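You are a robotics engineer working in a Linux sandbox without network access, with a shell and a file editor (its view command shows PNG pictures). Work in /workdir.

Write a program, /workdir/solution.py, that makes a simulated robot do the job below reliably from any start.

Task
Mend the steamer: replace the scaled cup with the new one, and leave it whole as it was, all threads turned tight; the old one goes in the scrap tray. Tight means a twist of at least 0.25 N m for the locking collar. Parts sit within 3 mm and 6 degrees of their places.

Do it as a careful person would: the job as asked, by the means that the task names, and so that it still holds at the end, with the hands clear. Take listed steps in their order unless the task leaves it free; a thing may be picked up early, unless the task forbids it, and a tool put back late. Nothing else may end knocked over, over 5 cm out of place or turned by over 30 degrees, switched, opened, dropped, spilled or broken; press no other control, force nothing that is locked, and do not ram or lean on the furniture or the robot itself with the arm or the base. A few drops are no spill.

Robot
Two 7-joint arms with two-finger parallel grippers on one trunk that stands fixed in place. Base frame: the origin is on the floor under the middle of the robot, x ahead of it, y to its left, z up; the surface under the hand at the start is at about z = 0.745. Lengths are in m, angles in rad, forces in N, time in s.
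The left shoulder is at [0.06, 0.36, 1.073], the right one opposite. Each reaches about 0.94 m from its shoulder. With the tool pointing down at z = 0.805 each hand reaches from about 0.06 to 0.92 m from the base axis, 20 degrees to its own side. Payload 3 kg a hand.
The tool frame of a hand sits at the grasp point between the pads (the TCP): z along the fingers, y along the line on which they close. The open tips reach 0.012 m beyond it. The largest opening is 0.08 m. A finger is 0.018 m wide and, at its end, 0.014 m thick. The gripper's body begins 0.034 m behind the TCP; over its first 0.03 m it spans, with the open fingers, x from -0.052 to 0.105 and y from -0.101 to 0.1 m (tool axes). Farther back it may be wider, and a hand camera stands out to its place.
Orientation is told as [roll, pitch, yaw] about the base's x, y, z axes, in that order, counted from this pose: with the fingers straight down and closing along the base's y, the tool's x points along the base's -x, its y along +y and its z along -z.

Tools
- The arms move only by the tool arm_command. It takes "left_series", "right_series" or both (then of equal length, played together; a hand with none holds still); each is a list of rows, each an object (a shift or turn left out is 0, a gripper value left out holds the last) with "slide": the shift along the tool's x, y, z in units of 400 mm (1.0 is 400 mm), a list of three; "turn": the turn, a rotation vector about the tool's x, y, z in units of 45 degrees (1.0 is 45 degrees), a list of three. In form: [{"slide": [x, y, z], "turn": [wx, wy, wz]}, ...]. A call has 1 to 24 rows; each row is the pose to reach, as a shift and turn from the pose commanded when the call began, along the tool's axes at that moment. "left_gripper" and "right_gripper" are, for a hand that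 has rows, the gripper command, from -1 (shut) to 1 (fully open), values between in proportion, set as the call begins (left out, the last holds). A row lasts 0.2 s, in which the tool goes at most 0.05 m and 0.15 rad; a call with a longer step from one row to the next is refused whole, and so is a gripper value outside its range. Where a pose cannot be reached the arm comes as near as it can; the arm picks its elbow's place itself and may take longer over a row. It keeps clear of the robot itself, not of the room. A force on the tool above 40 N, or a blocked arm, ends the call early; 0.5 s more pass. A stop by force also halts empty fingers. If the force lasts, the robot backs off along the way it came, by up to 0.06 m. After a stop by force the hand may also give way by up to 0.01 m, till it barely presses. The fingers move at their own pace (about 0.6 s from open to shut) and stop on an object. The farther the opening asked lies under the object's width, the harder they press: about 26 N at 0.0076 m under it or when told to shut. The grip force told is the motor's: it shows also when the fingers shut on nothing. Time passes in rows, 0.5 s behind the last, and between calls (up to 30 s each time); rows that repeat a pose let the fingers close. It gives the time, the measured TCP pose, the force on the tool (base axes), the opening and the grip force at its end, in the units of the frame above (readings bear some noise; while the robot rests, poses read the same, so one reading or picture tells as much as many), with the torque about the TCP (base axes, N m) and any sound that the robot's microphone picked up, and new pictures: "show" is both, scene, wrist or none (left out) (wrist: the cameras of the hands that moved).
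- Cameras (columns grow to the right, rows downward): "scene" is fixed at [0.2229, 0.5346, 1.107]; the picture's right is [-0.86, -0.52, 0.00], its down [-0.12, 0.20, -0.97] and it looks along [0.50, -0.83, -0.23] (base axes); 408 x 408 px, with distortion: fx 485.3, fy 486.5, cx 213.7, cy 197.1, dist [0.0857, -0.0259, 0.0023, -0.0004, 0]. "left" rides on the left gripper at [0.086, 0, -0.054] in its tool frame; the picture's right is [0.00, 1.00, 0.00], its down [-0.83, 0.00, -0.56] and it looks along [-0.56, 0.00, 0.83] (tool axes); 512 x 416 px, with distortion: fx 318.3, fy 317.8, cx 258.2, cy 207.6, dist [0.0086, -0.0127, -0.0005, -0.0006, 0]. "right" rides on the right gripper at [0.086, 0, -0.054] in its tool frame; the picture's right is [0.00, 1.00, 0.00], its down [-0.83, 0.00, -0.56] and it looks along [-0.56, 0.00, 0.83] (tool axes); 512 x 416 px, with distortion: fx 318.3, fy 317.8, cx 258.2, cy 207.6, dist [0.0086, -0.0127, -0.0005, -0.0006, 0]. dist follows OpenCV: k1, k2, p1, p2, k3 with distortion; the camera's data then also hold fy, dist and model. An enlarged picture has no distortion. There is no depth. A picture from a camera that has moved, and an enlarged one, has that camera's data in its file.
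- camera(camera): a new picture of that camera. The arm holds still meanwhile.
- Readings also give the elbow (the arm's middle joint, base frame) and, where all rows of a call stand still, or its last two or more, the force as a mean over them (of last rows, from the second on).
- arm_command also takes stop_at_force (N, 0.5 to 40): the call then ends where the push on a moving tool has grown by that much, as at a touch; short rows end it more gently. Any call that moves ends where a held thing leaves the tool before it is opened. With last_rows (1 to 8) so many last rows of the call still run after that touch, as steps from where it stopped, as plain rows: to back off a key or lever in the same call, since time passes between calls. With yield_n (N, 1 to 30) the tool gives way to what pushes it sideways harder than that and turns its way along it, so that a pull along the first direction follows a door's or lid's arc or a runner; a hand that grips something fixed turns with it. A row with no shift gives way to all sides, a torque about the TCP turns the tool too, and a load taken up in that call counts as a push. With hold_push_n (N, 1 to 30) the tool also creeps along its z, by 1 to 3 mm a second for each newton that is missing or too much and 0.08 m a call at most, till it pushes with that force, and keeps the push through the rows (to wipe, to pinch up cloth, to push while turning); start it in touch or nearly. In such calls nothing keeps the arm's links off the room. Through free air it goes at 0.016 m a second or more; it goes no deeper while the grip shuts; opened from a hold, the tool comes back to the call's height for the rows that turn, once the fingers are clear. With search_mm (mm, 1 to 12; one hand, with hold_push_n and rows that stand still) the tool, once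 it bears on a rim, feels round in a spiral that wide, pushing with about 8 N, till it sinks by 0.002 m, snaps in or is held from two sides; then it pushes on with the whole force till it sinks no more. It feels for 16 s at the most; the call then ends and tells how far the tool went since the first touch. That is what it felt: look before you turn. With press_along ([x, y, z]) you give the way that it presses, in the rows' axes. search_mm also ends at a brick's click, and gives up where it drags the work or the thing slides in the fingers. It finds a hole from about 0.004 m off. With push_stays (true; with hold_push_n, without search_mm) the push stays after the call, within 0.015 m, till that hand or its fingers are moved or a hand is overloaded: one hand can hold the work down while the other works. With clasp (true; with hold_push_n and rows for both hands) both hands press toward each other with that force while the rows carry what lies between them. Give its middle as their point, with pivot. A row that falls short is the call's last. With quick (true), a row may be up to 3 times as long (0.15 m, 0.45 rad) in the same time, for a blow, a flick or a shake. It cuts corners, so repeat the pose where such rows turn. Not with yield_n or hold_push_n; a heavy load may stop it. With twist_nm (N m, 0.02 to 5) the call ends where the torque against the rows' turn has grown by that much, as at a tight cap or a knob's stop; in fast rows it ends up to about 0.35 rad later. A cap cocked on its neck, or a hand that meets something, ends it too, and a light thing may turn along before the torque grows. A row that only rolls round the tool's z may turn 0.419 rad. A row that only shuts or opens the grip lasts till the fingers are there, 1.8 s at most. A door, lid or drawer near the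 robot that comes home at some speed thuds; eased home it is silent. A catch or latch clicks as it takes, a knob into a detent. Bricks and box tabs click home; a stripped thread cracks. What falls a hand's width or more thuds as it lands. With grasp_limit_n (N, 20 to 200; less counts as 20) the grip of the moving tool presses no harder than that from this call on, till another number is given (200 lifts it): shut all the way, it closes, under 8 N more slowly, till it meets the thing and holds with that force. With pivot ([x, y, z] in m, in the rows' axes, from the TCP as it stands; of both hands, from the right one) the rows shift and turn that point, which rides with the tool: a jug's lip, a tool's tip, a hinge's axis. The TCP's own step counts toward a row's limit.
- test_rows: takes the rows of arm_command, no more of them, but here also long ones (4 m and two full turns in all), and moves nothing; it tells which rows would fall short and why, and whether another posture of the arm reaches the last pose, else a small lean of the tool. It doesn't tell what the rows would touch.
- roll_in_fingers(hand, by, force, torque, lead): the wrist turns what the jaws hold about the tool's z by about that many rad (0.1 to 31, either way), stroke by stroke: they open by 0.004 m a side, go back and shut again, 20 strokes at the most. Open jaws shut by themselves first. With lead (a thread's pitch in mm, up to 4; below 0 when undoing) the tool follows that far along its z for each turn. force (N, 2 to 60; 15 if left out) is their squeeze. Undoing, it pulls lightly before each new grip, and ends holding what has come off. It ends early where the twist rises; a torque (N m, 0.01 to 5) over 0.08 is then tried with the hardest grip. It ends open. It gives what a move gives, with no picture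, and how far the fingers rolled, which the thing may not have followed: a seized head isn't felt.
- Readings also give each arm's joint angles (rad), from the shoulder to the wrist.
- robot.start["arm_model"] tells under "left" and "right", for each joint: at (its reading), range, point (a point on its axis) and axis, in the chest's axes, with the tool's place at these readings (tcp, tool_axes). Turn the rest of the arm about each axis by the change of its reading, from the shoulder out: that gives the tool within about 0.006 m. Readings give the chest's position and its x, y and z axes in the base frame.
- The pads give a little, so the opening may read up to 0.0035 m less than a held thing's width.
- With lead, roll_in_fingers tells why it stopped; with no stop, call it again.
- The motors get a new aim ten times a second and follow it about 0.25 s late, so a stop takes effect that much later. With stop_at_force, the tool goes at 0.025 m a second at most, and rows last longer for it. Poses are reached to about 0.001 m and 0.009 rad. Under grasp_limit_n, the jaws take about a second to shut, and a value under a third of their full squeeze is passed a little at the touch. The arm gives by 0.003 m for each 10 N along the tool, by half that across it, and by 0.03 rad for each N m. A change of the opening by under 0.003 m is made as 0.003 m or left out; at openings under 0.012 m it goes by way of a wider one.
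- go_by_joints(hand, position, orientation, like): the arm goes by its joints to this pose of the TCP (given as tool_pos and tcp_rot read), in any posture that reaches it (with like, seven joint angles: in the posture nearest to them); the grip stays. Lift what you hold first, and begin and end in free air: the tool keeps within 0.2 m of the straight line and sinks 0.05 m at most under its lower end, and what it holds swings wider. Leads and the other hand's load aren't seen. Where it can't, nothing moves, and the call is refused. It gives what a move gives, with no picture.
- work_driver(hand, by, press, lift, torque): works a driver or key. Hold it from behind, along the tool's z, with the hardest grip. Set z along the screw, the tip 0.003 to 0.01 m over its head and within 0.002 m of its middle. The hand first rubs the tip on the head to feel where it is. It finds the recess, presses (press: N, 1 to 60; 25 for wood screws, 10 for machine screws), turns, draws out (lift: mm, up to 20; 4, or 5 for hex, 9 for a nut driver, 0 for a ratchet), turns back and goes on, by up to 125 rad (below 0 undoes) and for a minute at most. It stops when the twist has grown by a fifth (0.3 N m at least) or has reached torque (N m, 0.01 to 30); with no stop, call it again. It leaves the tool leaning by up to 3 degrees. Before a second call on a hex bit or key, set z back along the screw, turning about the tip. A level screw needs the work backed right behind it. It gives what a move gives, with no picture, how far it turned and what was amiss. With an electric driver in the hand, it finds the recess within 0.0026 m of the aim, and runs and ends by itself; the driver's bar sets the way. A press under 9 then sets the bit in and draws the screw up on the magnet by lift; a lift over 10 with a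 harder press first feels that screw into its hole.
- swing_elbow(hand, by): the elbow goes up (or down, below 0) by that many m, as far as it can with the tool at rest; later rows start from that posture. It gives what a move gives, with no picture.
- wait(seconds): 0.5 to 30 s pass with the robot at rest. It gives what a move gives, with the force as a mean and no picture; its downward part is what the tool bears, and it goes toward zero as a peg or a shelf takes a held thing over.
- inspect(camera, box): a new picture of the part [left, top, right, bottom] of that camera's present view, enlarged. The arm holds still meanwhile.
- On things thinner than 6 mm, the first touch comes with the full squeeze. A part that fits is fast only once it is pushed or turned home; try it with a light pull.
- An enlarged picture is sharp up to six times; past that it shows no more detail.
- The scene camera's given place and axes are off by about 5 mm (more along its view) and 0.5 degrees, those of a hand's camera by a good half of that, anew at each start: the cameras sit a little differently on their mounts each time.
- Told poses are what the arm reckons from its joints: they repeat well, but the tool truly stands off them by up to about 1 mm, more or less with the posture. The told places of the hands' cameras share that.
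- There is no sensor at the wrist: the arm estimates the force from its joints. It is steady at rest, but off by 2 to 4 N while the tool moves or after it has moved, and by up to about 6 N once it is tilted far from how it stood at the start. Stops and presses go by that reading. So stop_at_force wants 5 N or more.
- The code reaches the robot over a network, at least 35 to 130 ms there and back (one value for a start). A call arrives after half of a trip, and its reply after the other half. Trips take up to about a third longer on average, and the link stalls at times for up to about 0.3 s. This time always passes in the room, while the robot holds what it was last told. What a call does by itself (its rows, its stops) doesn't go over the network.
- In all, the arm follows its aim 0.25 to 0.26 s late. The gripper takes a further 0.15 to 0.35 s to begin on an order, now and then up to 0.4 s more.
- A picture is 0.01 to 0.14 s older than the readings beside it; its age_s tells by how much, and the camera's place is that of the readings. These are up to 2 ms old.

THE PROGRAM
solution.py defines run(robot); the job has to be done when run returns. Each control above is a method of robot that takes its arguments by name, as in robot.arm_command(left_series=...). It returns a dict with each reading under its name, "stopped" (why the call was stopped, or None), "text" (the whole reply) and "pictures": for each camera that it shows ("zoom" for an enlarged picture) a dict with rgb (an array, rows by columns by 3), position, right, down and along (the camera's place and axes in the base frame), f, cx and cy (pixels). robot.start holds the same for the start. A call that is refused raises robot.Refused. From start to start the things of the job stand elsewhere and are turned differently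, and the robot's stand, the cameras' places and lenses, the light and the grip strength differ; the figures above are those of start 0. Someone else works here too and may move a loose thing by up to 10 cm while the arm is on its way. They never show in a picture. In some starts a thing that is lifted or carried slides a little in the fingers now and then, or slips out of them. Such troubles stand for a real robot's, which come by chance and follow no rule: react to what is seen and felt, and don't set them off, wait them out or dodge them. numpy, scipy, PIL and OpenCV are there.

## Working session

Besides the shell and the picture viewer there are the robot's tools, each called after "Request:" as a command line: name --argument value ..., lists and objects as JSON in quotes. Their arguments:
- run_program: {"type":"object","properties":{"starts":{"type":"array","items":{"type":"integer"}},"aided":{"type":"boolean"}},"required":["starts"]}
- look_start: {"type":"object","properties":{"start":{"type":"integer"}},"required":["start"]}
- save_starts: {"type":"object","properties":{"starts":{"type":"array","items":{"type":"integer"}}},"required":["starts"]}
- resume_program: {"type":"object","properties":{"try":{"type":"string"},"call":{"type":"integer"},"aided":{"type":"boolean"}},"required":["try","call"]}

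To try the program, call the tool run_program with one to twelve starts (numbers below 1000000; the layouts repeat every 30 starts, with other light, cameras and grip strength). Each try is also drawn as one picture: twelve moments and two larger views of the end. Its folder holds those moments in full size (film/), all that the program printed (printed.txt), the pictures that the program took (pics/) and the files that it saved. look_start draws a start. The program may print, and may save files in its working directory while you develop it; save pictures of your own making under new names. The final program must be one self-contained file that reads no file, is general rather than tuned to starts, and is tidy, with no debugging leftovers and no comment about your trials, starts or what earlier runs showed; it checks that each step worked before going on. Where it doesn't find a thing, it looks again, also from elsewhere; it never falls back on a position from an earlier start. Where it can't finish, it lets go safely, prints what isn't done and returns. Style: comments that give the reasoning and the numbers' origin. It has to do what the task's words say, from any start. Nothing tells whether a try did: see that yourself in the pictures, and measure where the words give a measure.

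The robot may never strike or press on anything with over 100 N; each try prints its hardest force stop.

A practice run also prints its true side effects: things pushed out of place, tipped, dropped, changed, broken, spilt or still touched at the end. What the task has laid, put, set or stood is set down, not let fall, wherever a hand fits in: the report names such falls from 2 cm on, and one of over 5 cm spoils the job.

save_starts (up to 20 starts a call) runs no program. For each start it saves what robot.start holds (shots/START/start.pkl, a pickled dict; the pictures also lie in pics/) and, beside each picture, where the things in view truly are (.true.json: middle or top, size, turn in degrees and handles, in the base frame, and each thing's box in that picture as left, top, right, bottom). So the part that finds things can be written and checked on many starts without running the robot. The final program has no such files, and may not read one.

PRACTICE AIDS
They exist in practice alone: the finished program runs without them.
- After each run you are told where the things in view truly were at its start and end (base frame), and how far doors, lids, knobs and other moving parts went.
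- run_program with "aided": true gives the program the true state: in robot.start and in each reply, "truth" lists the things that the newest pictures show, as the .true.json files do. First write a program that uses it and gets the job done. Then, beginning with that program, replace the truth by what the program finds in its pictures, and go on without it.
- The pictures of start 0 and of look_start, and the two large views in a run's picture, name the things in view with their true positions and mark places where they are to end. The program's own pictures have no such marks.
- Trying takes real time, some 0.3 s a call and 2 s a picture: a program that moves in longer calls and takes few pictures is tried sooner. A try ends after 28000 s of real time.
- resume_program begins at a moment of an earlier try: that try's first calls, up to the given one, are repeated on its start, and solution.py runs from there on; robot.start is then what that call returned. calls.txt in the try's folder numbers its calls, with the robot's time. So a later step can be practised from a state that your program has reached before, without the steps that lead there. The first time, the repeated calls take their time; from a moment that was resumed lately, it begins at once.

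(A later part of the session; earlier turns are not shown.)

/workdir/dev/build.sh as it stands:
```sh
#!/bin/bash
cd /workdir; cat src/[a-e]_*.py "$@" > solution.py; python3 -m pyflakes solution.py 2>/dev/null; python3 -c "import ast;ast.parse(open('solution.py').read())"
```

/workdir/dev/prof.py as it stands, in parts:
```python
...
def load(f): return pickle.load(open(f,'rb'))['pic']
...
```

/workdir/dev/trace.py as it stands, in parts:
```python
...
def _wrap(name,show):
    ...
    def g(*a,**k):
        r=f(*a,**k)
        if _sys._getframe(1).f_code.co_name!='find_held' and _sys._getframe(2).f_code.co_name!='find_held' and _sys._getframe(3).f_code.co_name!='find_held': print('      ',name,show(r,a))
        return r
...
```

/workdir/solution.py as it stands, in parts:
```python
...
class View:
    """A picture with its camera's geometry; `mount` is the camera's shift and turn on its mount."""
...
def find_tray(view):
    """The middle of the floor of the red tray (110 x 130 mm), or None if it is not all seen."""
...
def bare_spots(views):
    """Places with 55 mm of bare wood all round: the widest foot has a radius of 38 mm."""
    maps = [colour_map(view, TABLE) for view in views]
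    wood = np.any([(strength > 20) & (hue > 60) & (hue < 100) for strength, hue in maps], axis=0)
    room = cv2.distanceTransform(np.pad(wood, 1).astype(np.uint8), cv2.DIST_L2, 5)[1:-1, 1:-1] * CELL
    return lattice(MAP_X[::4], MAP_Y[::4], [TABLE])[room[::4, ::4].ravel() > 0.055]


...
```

```bash
cd /workdir; cat src/e_job.py
```

```text
# ------------------------------------------------------------------------------------ the job

TRAY = Shape((0, 0, NONE), (80, 0, NONE), (80, 18, NONE), (0, 18, NONE))  # as a thing to keep clear of
SURE = 0.5        # agreement: true matches from close by reach 0.65 and more, chance ones 0.35
TOUCH = 6         # N: the force reading wanders by up to 4 N while the tool moves
PITCH = 0.003     # of the collar's thread
THREAD = 4 * np.pi
STROKE = 3.8      # rad: well inside the 5.7 that the last joint has
HOLD_DOWN = 24    # N: the base is loose and turns at 0.2 N m; pressed so, it stands 1 N m
TIGHT = 0.55      # N m: the 0.25 asked for, and twice the 0.15 by which the reading may be off


class Job:
    """Knows where everything is, and does the steps."""

    def __init__(self, robot):
        self.left, self.right = self.arms = Arm(robot, 'left'), Arm(robot, 'right')
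        self.old_cup = Part('scaled cup', CUP, seat=0.045, entry=0.085, grip_height=0.054, width=0.052)
        self.new_cup = Part('new cup', CUP, seat=0.045, entry=0.085, grip_height=0.054, width=0.052)
        self.basket = Part('herb basket', BASKET, seat=0.083, entry=0.099, grip_height=0.030, width=0.051)
        self.collar = Part('locking collar', COLLAR, seat=0.075, entry=0.087, grip_height=0.059, width=0.055)
        # The hood is wider than the hand opens, so it is pinched by its wall, under the rim.
        self.hood = Part('face hood', HOOD, seat=0.136, entry=0.148, grip_height=0.072, width=0.003,
                         grip_radius=0.052)
        self.parts = self.old_cup, self.new_cup, self.basket, self.collar, self.hood
        self.stack = {part: part.seat for part in self.parts if part is not self.new_cup}  # on the base
        self.base = self.tray = self.spots = None

    # What is where

    def steamer(self):
        return [(BASE, 0.0)] + [(part.shape, height) for part, height in self.stack.items()]

    def things(self, but=None):
        """Everything known to stand on the table, as (shape, pose)."""
        things = [(part.shape, part.pose) for part in self.parts if part.pose and part is not but]
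        if self.base and but is not self.base:
            things += [(shape, self.base.raised(height)) for shape, height in self.steamer()]
        if self.tray is not None:
            things.append((TRAY, Pose(self.tray)))
        return things

    def gap(self, points, place, frame, but=None):
        """The room between the hand at that pose and the things."""
        points = Pose(place, frame).to_world(points)
        return min([shape.distance(pose.to_local(points)).min()
                    for shape, pose in self.things(but) if apart(place, pose.foot) < 0.3], default=1.0)

    # Getting about

    def travel(self, arm, place, frame):
        """Up, across and down, no higher than it takes to pass everything by 25 mm."""
        if np.linalg.norm(turn_of(frame @ arm.frame.T)) > 2.2:
            # The short way round might run into the last joint's stop, so untwist first.
            self.travel(arm, (arm.place + place) / 2, facing(arm.heading(place)))
        points, start, first = arm.points(), arm.place, arm.frame
        spin = turn_of(frame @ first.T)
        room = min(0.025, self.gap(points, start, first) - 0.003, self.gap(points, place, frame) - 0.003)
        count = int(np.linalg.norm(place - start) / 0.02 + np.linalg.norm(spin) / 0.15) + 2
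        for height in np.arange(min(start[2], place[2]), 1.2, 0.005):
            a, b = np.r_[start[:2], max(start[2], height)], np.r_[place[:2], max(place[2], height)]
            if all(self.gap(points, a + share * (b - a), turn(share * spin) @ first) > room
                   for share in np.linspace(0, 1, count)):
                break
        pace = 0.03 if arm.load else 0.045
        if a[2] > start[2]:
            arm.go(a, first, pace, within=0.01)
        if b[2] > place[2]:
            arm.go(b, frame, pace, within=0.01)
        arm.go(place, frame, pace)
        arm.tuck_elbow()

    def rest(self, arm):
        """High on its own side, out of the other arm's way."""
        place = arm.shoulder + [0.28, 0.02 * arm.outward, 0.07]
        if np.linalg.norm(arm.place - place) > 0.02:
            self.travel(arm, place, facing(0.0))

    def use(self, arm):
        self.rest(self.right if arm is self.left else self.left)
        if not arm.calibrated:
            self.calibrate(arm)
        return arm

    def handiest(self, *points):
        """The arm that has least to stretch for these places."""
        return min(self.arms, key=lambda arm: max(apart(arm.shoulder, point) for point in points))

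    def choose(self, arm, options, but=None):
        """Of (cost, [poses]) the poses that are in easy reach, leave the hand room, and cost least."""
        points = arm.points()

        def price(option):
            cost, poses = option
            stretches = [arm.stretch(*pose) for pose in poses]
            cost += 200 * max(0, max(stretches) - EASY_REACH) + 30 * max(0, NEAR_REACH - min(stretches))
            return cost + 150 * max(0, 0.02 - self.gap(points, *poses[0], but))

        return min(options, key=price)[1]

    # Looking

    def look_at(self, arm, body, pose, distance=0.17, lean=0.0, spin=0.0):
        """A picture of a body from above its top, the hand leaning as far as its reach demands."""
        top = max(height + shape.height for shape, height in body)
        aim = pose.foot + 0.45 * top * UP
        for lean in np.arange(lean, 0.8, 0.05):
            frame = facing(arm.heading(aim), lean, spin)
            sight = frame @ [-np.sin(0.5), 0, np.cos(0.5)]  # a little above the picture's middle, clear of the fingers
            lowest = ((arm.points() - CAMERA) @ frame[2]).min()
            away = max(distance, (0.55 * top + 0.015 - lowest) / -sight[2])
            place = aim - away * sight - frame @ CAMERA
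            if arm.stretch(place, frame) < EASY_REACH:
                break
        self.travel(arm, place, frame)
        return arm.look()

    def overviews(self, arm, around):
        """Wide pictures of the table round a place, each from somewhere else."""
        for shift in ((-0.25, 0.0), (-0.15, -0.15), (-0.3, 0.15), (-0.4, -0.05)):
            place = np.array([max(around[0] + shift[0], 0.3), around[1] + shift[1] * arm.outward, 1.12])
            place[1] = arm.outward * np.clip(place[1] * arm.outward, -0.12, 0.4)
            self.travel(arm, place, facing(np.arctan2(around[1] - place[1], 0.5)))
            yield arm.look()

    def blockers(self, arm, but):
        held = [(arm.load.shape, arm.load_pose())] if arm.load else []
        return held + [(shape, pose) for shape, pose in self.things(but) if shape is not TRAY]

    def guesses(self, views, body, around, span, blockers):
        """The likeliest places of a body in wide pictures that are not taken by something else."""
        for view in views:
            taken = [pose.foot for _, pose in blockers]
            for score, pose in scan(view, body, around, span, blockers):
                if score < 0.4 or len(taken) > len(blockers) + 1:
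                    break
                if all(apart(pose.foot, foot) > 0.04 for foot in taken):
                    taken.append(pose.foot)
                    yield pose

    def close_look(self, arm, body, guess, levels, but):
        """The exact pose of a standing body if it is within 20 mm of the guess, or None."""
        view = self.look_at(arm, body, guess, distance=0.16 + body[0][0].radius)
        blockers = self.blockers(arm, but)
        starts = [slide(view, body, Pose([*guess.foot[:2], level]), 0.02, blockers)[1] for level in levels]
        score, pose = max((fit(view, body, start, STANDING, blockers) for start in starts), key=lambda hit: hit[0])
        return pose if score > SURE else None

    def seek(self, arm, body, last, levels, but):
        """Look where a body was last; if it is gone, look round for it."""
        pose = self.close_look(arm, body, last, levels, but)
        if pose is None:
            for guess in self.guesses(self.overviews(arm, last.foot), body, last, 0.28, self.blockers(arm, but)):
                pose = self.close_look(arm, body, guess, levels, but)
                if pose:
                    break
        return pose

    def see_steamer(self, arm):
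        pose = self.seek(arm, self.steamer(), self.base, (BOARD, TABLE), self.base)
        if pose is None:
            raise Stuck('the steamer is not to be found as it should be')
        self.base = pose

    def see_part(self, arm, part):
        pose = self.seek(arm, [(part.shape, 0.0)], part.pose, (BOARD, TABLE), part)
        if pose is None:
            raise Stuck(f'the {part.name} is not to be found')
        part.pose = pose

    def see_tray(self, arm, around):
        for view in self.overviews(arm, around):
            tray = find_tray(view)
            if tray is not None:
                self.tray = tray
                return
        raise Stuck('the scrap tray is not to be found')

    def see_load(self, arm, view):
        score, pose = find_held(view, [(arm.load.shape, 0.0)], arm.load_pose(), Pose(arm.place, arm.frame))
        if score < 0.4:
            raise Mishap(f'the {arm.load.name} is not seen in the fingers')
        arm.note_load(pose)

    def survey(self):
        """Find the steamer, the new cup, the tray and room to put things down."""
        middle = Pose([0.72, 0.0, BOARD])  # of what the two hands reach together
        views = []
        for ahead, aside in ((0.40, 0.2), (0.52, 0.16), (0.33, 0.33)):
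            for arm in sorted(self.arms, key=lambda arm: abs(arm.place[1])):
                self.travel(arm, np.array([ahead, aside * arm.outward, 1.15]), facing(-aside * arm.outward))
            views += [arm.look() for arm in self.arms]
            score, self.base = max((hit for view in views for hit in scan(view, self.steamer(), middle, 0.32)[:1]),
                                   key=lambda hit: hit[0])
            if score < SURE:
                self.base = None
                continue
            hits = [hit for view in views for hit in scan(view, [(CUP, 0.0)], self.base, 0.4, self.things())]
            score, cup = max((hit for hit in hits if apart(hit[1].foot, self.base.foot) > 0.085), key=lambda hit: hit[0])
            trays = [tray for tray in map(find_tray, views) if tray is not None]
            if score > SURE and trays:
                self.new_cup.pose, self.tray, self.spots = cup, trays[-1], bare_spots(views)
                return
        raise Stuck('the steamer, the new cup and the tray are not all to be found')

    def calibrate(self, arm):
        """Measure how the camera sits on the hand, from views of the steamer with the hand turned."""
        self.see_steamer(arm)
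        views, poses, body = [], [], self.steamer()
        for distance, lean, spin in ((0.22, 0, 1.3), (0.22, 0, 0), (0.22, 0, -1.3), (0.33, 0.5, 0), (0.36, 0, 0)):
            views.append(self.look_at(arm, body, self.base, distance, lean, spin))
            start = slide(views[-1], body, self.base, 0.02)[1]
            score, pose = fit(views[-1], body, start, np.array([0.008] * 3 + [FIXED] * 3))
            if score < SURE:
                raise Mishap('the steamer has been moved')
            poses.append(pose)
        score, mount, pose = calibrate(views, body, poses, arm.mount)
        if score < SURE:
            raise Mishap('the views of the steamer do not agree')
        arm.mount, arm.calibrated, self.base = mount, True, pose

    # Taking and putting

    def grip_pose(self, part, foot, heading, lean):
        if part is self.hood:
            outward = np.array([np.cos(heading), np.sin(heading), 0.0])
            return foot + part.grip_height * UP - part.grip_radius * outward, facing(heading, HOOD_SLOPE, np.pi / 2)
        # A leaning finger reaches deeper with its corner; only 14 mm of a cup stand out of the base.
        corner = 0.012 * (np.cos(lean) - 1) + 0.009 * np.sin(lean)
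        return foot + (part.grip_height + corner) * UP, facing(heading, lean)

    def grasp(self, arm, part, pose, goal):
        """Close the fingers on a standing part, leaning so that the same grip also reaches the goal."""
        options = [(4 * lean + abs(offset), [self.grip_pose(part, pose.foot, arm.heading(pose.foot) + offset, lean),
                                            self.grip_pose(part, pose.foot + 0.06 * UP, arm.heading(pose.foot) + offset, lean),
                                            self.grip_pose(part, goal, arm.heading(goal), lean)])
                   for lean in np.arange(0, 0.65, 0.08) for offset in np.arange(-1.6, 1.7, 0.2)]
        place, frame = self.choose(arm, options, but=self.base if part in self.stack else part)[0]
        self.approach(arm, part, place, frame)
        self.shut_on(arm, part)
        self.take_up(arm, part, pose)

    def approach(self, arm, part, place, frame):
        above = place - (part.shape.height - part.grip_height + 0.028) * frame[:, 2]
        self.travel(arm, above, frame)
        arm.set_fingers(0.03 if part is self.hood else 0.072)
        arm.go(above, frame, within=0.0005)
        if arm.move(place, frame, 0.005, stop_at_force=TOUCH) and np.linalg.norm(arm.place - place) > 0.002:
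            raise Mishap(f'the fingers met something on their way to the {part.name}')

    def shut_on(self, arm, part):
        arm.set_fingers(0.0)
        if not arm.grips(part):
            raise Mishap(f'the fingers missed the {part.name}')

    def take_up(self, arm, part, pose):
        """From now on the part rides with the hand; its x axis marks the way that the hand faces."""
        ahead = arm.frame[:, 2] if part is self.hood else -arm.frame[:, 0]
        arm.load, part.pose = part, None
        arm.note_load(Pose(pose.foot, turn(np.arctan2(ahead[1], ahead[0]) * UP)))
        self.stack.pop(part, None)

    def carrying(self, arm, foot, heading):
        """The tool's pose at which its load stands upright at that place."""
        frame = turn(heading * UP) @ arm.hold.frame.T
        return foot - frame @ arm.hold.foot, frame

    def lower(self, arm, height):
        """Lower the load till it is borne; gives how far above that height its foot has stopped."""
        for force in (TOUCH, TOUCH + 2):
            drop = arm.load_pose().foot[2] - height + 0.004
            arm.move(arm.place - drop * UP, pace=0.004, stop_at_force=force)
            short = arm.load_pose().foot[2] - height
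            if short < 0.002:
                break
        return short

    def let_go(self, arm):
        part, arm.load = arm.load, None
        arm.set_fingers(0.03 if part is self.hood else 0.072)
        arm.go(arm.place - (part.shape.height - part.grip_height + 0.03) * arm.frame[:, 2], pace=0.015)

    def set_down(self, arm, foot):
        part = arm.load
        options = [(abs(offset), [self.carrying(arm, foot + 0.025 * UP, arm.heading(foot) + offset)])
                   for offset in np.arange(-1.6, 1.7, 0.2)]
        self.travel(arm, *self.choose(arm, options)[0])
        self.see_load(arm, arm.look())
        ahead = arm.load_pose().frame[:, 0]
        arm.go(*self.carrying(arm, foot + 0.02 * UP, np.arctan2(ahead[1], ahead[0])))
        if self.lower(arm, foot[2]) > 0.004:
            raise Mishap(f'something is in the way where the {part.name} was to stand')
        part.pose = Pose([*arm.load_pose().foot[:2], foot[2]])
        self.let_go(arm)

    def free_spot(self, arm, part):
        """Bare table near the steamer, with room for the hand between it and everything else."""
        spots = self.spots[apart(self.spots, self.base.foot) < 0.48]
        reach = apart(spots, arm.shoulder)
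        cost = apart(spots, self.base.foot) + 5 * np.maximum(0, abs(reach - 0.59) - 0.16)
        cost += 5 * np.maximum(0, -0.18 - spots[:, 1] * arm.outward)  # the other arm rests there
        for shape, pose in self.things():
            cost += 4 * np.maximum(0, 0.14 + shape.radius + part.shape.radius - apart(spots, pose.foot))
        return spots[cost.argmin()]

    def top(self):
        return max(height + shape.height for shape, height in self.steamer())

    def lift_off(self, arm):
        """Draw the load straight up off the steamer, and see that it came alone."""
        rise = self.base.foot[2] + self.top() + 0.012 - arm.load_pose().foot[2]
        arm.go(arm.place + rise * UP, pace=0.008)
        view = arm.look()
        self.see_load(arm, view)
        blockers = self.blockers(arm, self.base)
        score, pose = fit(view, self.steamer(), slide(view, self.steamer(), self.base, 0.01, blockers)[1], STANDING, blockers)
        if score < SURE:
            raise Stuck(f'the {arm.load.name} has not come off alone')
        self.base = pose

    def fetch(self, arm, part, goal):
        """Get a part into the hand, from wherever it is."""
        if arm.load:
            return
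        if part not in self.stack:
            self.see_part(arm, part)
            self.grasp(arm, part, part.pose, goal)
            arm.go(arm.place + 0.03 * UP, pace=0.01)
            return
        self.see_steamer(arm)
        if part is self.collar:
            self.unscrew(arm)
        else:
            self.grasp(arm, part, self.base.raised(self.stack[part]), goal)
        if part is self.hood:
            self.unplug(arm)
        self.lift_off(arm)

    def line_up(self, arm):
        """Bring the load over the steamer, measuring both in one picture."""
        for _ in range(3):
            heading = arm.heading(self.base.foot)
            place, frame = self.carrying(arm, self.base.foot + (self.top() + 0.018) * UP, heading)
            if arm.load is not self.hood:
                place -= 0.1 * frame[:, 2] * [1, 1, 0]  # a leaning camera sees the base only from farther back
            self.travel(arm, place, frame)
            view = arm.look()
            self.see_load(arm, view)
            body, blockers = self.steamer(), self.blockers(arm, self.base)
            score, pose = fit(view, body, slide(view, body, self.base, 0.012, blockers)[1], STANDING, blockers)
            if score > SURE:
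                self.base = pose
                self.travel(arm, *self.carrying(arm, pose.foot + (self.top() + 0.01) * UP, heading))
                return heading
            self.see_steamer(arm)
        raise Mishap('the steamer is not seen past the load')

    def put_on(self, arm, rest, slack=0.002):
        """Lower the load onto the steamer till its foot is at `rest`, and let go."""
        part = arm.load
        heading = self.line_up(arm)
        above = self.carrying(arm, self.base.foot + (part.entry + 0.004) * UP, heading)
        arm.move(*above, 0.004, stop_at_force=TOUCH)
        arm.go(*above, within=0.0003)
        short = self.lower(arm, self.base.foot[2] + rest)
        if short > slack:
            raise Mishap(f'the {part.name} has caught {short * 1000:.0f} mm short of its place')
        self.stack[part] = rest
        self.let_go(arm)

    # The hood's push fit

    def unplug(self, arm):
        pass

    def press_hood(self, arm):
        """Push the hood home with the open fingers in its funnel, which keeps the push in the middle."""
        inside = self.base.foot + (self.hood.seat + 0.079) * UP
        options = [(lean, [(inside + 0.035 * UP, facing(arm.heading(inside), lean))]) for lean in np.arange(0, 0.26, 0.05)]
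        self.travel(arm, *self.choose(arm, options)[0])
        arm.set_fingers(0.07)
        arm.move(inside - 0.006 * UP, pace=0.005, stop_at_force=TOUCH)
        for force in (24, 32):
            arm.press(force, rows=10)
            if arm.heard('snap'):
                break
        snapped = arm.heard('snap')
        arm.press(1)
        arm.go(inside + 0.035 * UP, pace=0.01)
        if not snapped:
            raise Mishap('the hood has not snapped on')

    # The collar's thread

    def grip_collar(self, arm, spin, first):
        place = self.base.foot + (self.stack[self.collar] + self.collar.grip_height) * UP
        frame = facing(arm.heading(place), 0.0, spin)
        if first:
            self.approach(arm, self.collar, place, frame)
        else:
            arm.set_fingers(0.072)
            arm.roll(np.sign(spin) * STROKE * 0.98, 0.4)
            arm.go(place, frame, within=0.0005)
        self.shut_on(arm, self.collar)

    def unscrew(self, arm):
        for stroke in range(4):  # 15 rad, for a thread of 12.6
            self.grip_collar(arm, -STROKE / 2, stroke == 0)
            angle = STROKE
            if stroke == 0:
                arm.press(HOLD_DOWN)
                angle -= arm.roll(0.6, 0.05, hold_push_n=HOLD_DOWN)[1]
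                arm.press(2)
            if arm.roll(angle, 0.3, hold_push_n=2)[0]:
                raise Mishap('the collar does not turn')
            self.stack[self.collar] = min(self.stack[self.collar] + STROKE * PITCH / (2 * np.pi),
                                          self.collar.seat + THREAD * PITCH / (2 * np.pi))
        self.take_up(arm, self.collar, self.base.raised(self.stack[self.collar]))

    def screw_down(self, arm):
        self.see_steamer(arm)
        for stroke in range(6):
            self.grip_collar(arm, STROKE / 2, stroke == 0)
            if stroke < 3:  # 11.4 rad of the thread's 12.6 can go quickly
                stopped, _ = arm.roll(-STROKE, 0.25, hold_push_n=8, twist_nm=0.5)
                self.stack[self.collar] = max(self.stack[self.collar] - STROKE * PITCH / (2 * np.pi), self.collar.seat)
                arm.press(1)
                continue
            arm.press(HOLD_DOWN)
            if self.tighten(arm):
                arm.press(1)
                self.stack[self.collar] = self.collar.seat
                arm.load = self.collar
                self.let_go(arm)
                return
            arm.press(1)
        raise Stuck('the collar does not come tight')

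    def tighten(self, arm):
        arm.roll(-0.2, 0.05, hold_push_n=HOLD_DOWN)
        idle = arm.read('torque')[2]
        for _ in range(2):
            if arm.roll(-1.6, 0.07, hold_push_n=HOLD_DOWN, twist_nm=0.3)[0]:
                break
        else:
            return False
        for _ in range(20):
            arm.roll(-0.02, 0.01, hold_push_n=HOLD_DOWN)
            if arm.read('torque')[2] - idle > TIGHT:
                return True
        return False

    # The steps

    def take_off(self, part):
        arm = self.use(self.handiest(self.base.foot))
        spot = self.free_spot(arm, part)
        self.fetch(arm, part, spot)
        self.set_down(arm, spot)

    def scrap(self, part):
        arm = self.use(self.handiest(self.base.foot, self.tray))
        self.fetch(arm, part, self.tray + 0.05 * UP)
        self.see_tray(arm, self.tray)
        self.set_down(arm, self.tray)

    def put_in(self, part):
        arm = self.use(self.handiest(self.base.foot, part.pose.foot))
        self.fetch(arm, part, self.base.foot + (self.top() + 0.018) * UP)
        if part is self.collar:
            self.put_on(arm, part.seat + THREAD * PITCH / (2 * np.pi))
        else:
            self.put_on(arm, part.seat, 0.004 if part is self.hood else 0.002)

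    def steps(self):
        yield 'find the things', self.survey
        for part in self.hood, self.collar, self.basket:
            yield f'take off the {part.name}', lambda: self.take_off(part)
        yield 'scrap the scaled cup', lambda: self.scrap(self.old_cup)
        for part in self.new_cup, self.basket, self.collar:
            yield f'put on the {part.name}', lambda: self.put_in(part)
        yield 'tighten the collar', lambda: self.screw_down(self.use(self.handiest(self.base.foot)))
        yield 'put on the face hood', lambda: self.put_in(self.hood)
        yield 'press the hood home', lambda: self.press_hood(self.use(self.handiest(self.base.foot)))
        yield 'clear the hands', lambda: [self.rest(arm) for arm in self.arms]


def run(robot):
    job = Job(robot)
    for name, step in job.steps():
        print(name)
        try:
            step()
        except (Mishap, Stuck) as trouble:
            print('Not done:', name, '-', trouble)
            return
```

```bash
cd /workdir; sed -i "s/if _sys._getframe(1).f_code.co_name!='find_held' and _sys._getframe(2).f_code.co_name!='find_held' and _sys._getframe(3).f_code.co_name!='find_held': print/if 'find_held' not in [x.name for x in __import__('traceback').extract_stack(limit=5)]: print/" dev/trace.py; dev/build.sh; cat > dev/t2.py <<'E'
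import sys,pickle,json,numpy as np
sys.path.insert(0,'/workdir')
import solution as S
for n in range(30):
    st=pickle.load(open(f'/workdir/shots/{n}/start.pkl','rb'))
    views=[S.View(st['pictures'][h],np.zeros(6)) for h in('left','right')]
    tr=[S.find_tray(v) for v in views]
    T={}
    import glob
    for f in glob.glob(f'/workdir/shots/{n}/pics/*.true.json'):
        j=json.load(open(f)); 
        for t in (j if isinstance(j,list) else j.get('things',[])): T[t['name']]=t
    name=[k for k in T if 'tray' in k]
    tt=T[name[0]] if name else None
    c=tt.get('centre') or tt.get('top') if tt else None
    print(n,[None if t is None else np.round((t[:2]-np.array(c[:2]))*1e3) for t in tr],len(S.bare_spots(views)))
E
python3 dev/t2.py
```

```text
0 [None, array([-1.,  3.])] 1307
1 [None, array([0., 1.])] 1750
2 [None, array([ 1., -4.])] 1917Traceback (most recent call last):
  File "/workdir/dev/t2.py", line 16, in <module>
    print(n,[None if t is None else np.round((t[:2]-np.array(c[:2]))*1e3) for t in tr],len(S.bare_spots(views)))
                                                             ~^^^^
TypeError: 'NoneType' object is not subscriptable
```

View /workdir/start0/pics/000_scene.png

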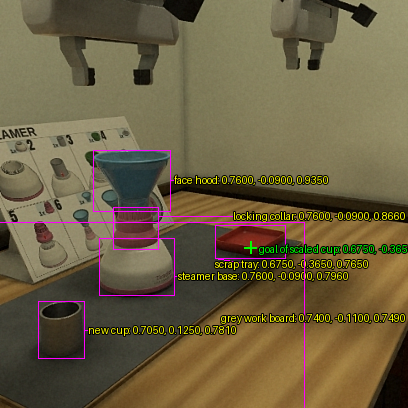

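```bash
cd /workdir; sed -i 's/    print(n,\[None if t is None else/    print(n,[None if t is None else t.round(3) if c is None else/' dev/t2.py; python3 dev/t2.py; dev/build.sh dev/trace.py
```

```text
0 [None, array([-1.,  3.])] 1307
1 [None, array([0., 1.])] 1750
2 [None, array([ 1., -4.])] 1917
3 [None, array([ 0.578, -0.362,  0.758])] 1923
4 [None, array([ 1., -4.])] 1630
5 [None, array([0., 0.])] 2017
6 [None, array([3., 6.])] 2593
7 [None, array([1., 4.])] 1668
8 [None, None] 1969
9 [None, array([-1.,  1.])] 1662
10 [None, array([ 2., -0.])] 1756
11 [None, array([0., 6.])] 1828
12 [None, None] 1667
13 [None, array([5., 3.])] 1867
14 [None, array([ 9., -4.])] 1589
15 [None, array([ 0.674, -0.365,  0.758])] 1676
16 [None, array([-2., -0.])] 1508
17 [None, array([-1.,  3.])] 1589
18 [None, array([8., 0.])] 1903
19 [None, array([0., 4.])] 1648
20 [None, array([2., 3.])] 1925
21 [None, array([1., 1.])] 1679
22 [None, array([-2.,  5.])] 2085
23 [None, array([1., 3.])] 1916
24 [None, array([6., 2.])] 1700
25 [None, array([ 3., -1.])] 1745
26 [None, array([-6.,  1.])] 2008
27 [None, array([ 0., -3.])] 2046
28 [None, array([1., 0.])] 1966
29 [None, None] 1510
```

Request:
run_program --starts '[12]' --aided true

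```text
start 12: the program ran to its end; ended at 213 s after 138 calls; force stops 0; side effects: st cup is still touched; picture: runs/022_start12/film.png
truly, at the start (base frame, m): new cup middle [0.635, 0.272, 0.781], turned -37.0 degrees; vent lid middle [0.66, 0.01, 0.872], turned -90.0 degrees; locking collar middle [0.66, 0.01, 0.866], turned -90.0 degrees; face hood middle [0.66, 0.01, 0.935], turned -90.0 degrees; scrap top [0.575, -0.265, 0.758], turned -90.0 degrees; scrap tray middle [0.575, -0.265, 0.765], turned -90.0 degrees; steamer base middle [0.66, 0.01, 0.796], turned -90.0 degrees; leaflet middle [0.915, -0.09, 0.878], turned -89.0 degrees; grey work board middle [0.64, -0.01, 0.749], turned -90.0 degrees
truly, at the end (base frame, m): new cup middle [0.62, 0.199, 0.781], turned -34.0 degrees; herb basket middle [0.369, -0.159, 0.759], turned -108.0 degrees; vent lid middle [0.37, -0.159, 0.78], turned -108.0 degrees; locking collar middle [0.8, 0.38, 0.781], turned -19.0 degrees; face hood middle [0.403, 0.09, 0.789], turned -161.0 degrees; scaled cup middle [0.576, -0.261, 0.785], turned -101.0 degrees; scrap top [0.575, -0.265, 0.758], turned -90.0 degrees; steamer base middle [0.661, 0.013, 0.796], turned -79.0 degrees; grey work board middle [0.64, -0.01, 0.749], turned -90.0 degrees
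 pic right overviews<see_tray<scrap new=[0.635 0.272 0.781]y-37 basket=[0.369 -0.159 0.759]y-108 collar=[0.800 0.380 0.781]y-19 hood=[0.403 0.090 0.789]y-161 sca=[0.419 -0.112 1.094]y-128 tray=[0.575 -0.265 0.765]y-90 base=[0.661 0.013 0.796]y-79
       find_tray [ 0.575   -0.26125  0.7575 ]
#124 195.9 r go<travel<set_down [0.5757 -0.2617 0.8370] [-0.01 0.01 0.18] F [-1 -1 1] Tz 0.03 w 0.051 el -0.33 
#125 pic right set_down<scrap<run new=[0.635 0.272 0.781]y-37 basket=[0.369 -0.159 0.759]y-108 collar=[0.800 0.380 0.781]y-19 hood=[0.403 0.090 0.789]y-161 sca=[0.575 -0.262 0.810]y-101 tray=[0.575 -0.265 0.765]y-90 base=[0.661 0.013 0.796]y-79
       find_held 0.77 [0.5748 -0.2621 0.7831] tilt 0.2  shift [0.6 0.0 -0.4]
#126 197.1 r go<set_down<scrap [0.5759 -0.2614 0.8321] [-0.01 0.01 0.18] F [-2 1 0] Tz 0.14 w 0.051 el -0.33 
#127 199.1 r lower<set_down<scrap [0.5765 -0.2611 0.8120] [-0.01 0.01 0.18] F [1 1 2] Tz 0.25 w 0.051 el -0.32 stopped in row 7 (right hand): force
#128 200.3 r set_fingers<let_go<set_down [0.5765 -0.2611 0.8119] [-0.01 0.01 0.18] F [1 1 2] Tz 0.24 w 0.072 el -0.32 
#129 201.4 r go<let_go<set_down [0.5759 -0.2609 0.8417] [-0.01 0.01 0.18] F [-2 1 0] Tz 0.08 w 0.072 el -0.33 
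put on the new cup
#130 204.0 r go<travel<rest [0.3385 -0.3812 1.1409] [0.01 -0.01 0.01] F [-1 1 1] Tz 0.17 w 0.072 el -0.37 
#131 206.5 l go<travel<look_at [0.6244 0.2726 0.8860] [0.00 0.00 -0.16] F [-2 0 3] Tz 0.06 w 0.072 el 0.32 
#132 pic left look_at<close_look<seek new=[0.635 0.272 0.781]y-37 collar=[0.800 0.380 0.781]y-19 hood=[0.403 0.090 0.789]y-161 sca=[0.576 -0.261 0.785]y-101 base=[0.661 0.013 0.796]y-79
       fit 0.83 [0.6352 0.2720 0.7537]
       fit 0.61 [0.6400 0.2697 0.7455]
#133 207.8 l go<travel<approach [0.6356 0.2723 0.8361] [0.00 -0.00 -0.15] F [3 -2 0] Tz 0.16 w 0.072 el 0.31 
#134 208.6 l set_fingers<approach<grasp [0.6356 0.2724 0.8361] [0.00 -0.00 -0.15] F [2 -2 0] Tz 0.18 w 0.072 el 0.31 
#135 209.5 l go<approach<grasp [0.6347 0.2711 0.8352] [-0.00 0.00 -0.14] F [2 -2 1] Tz 0.14 w 0.072 el 0.32 
#136 210.5 l go<approach<grasp [0.6354 0.2724 0.8364] [-0.00 0.00 -0.15] F [1 -1 1] Tz 0.09 w 0.072 el 0.32 
#137 211.4 l go<approach<grasp [0.6354 0.2721 0.8352] [0.00 -0.00 -0.15] F [-1 0 2] Tz -0.01 w 0.072 el 0.32 
#138 213.0 l approach<grasp<fetch [0.6358 0.2724 0.8205] [0.00 0.00 -0.15] F [1 -0 3] Tz 0.02 w 0.072 el 0.31 stopped in row 5 (left hand): force
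Not done: put on the new cup - the fingers met something on their way to the new cup
```

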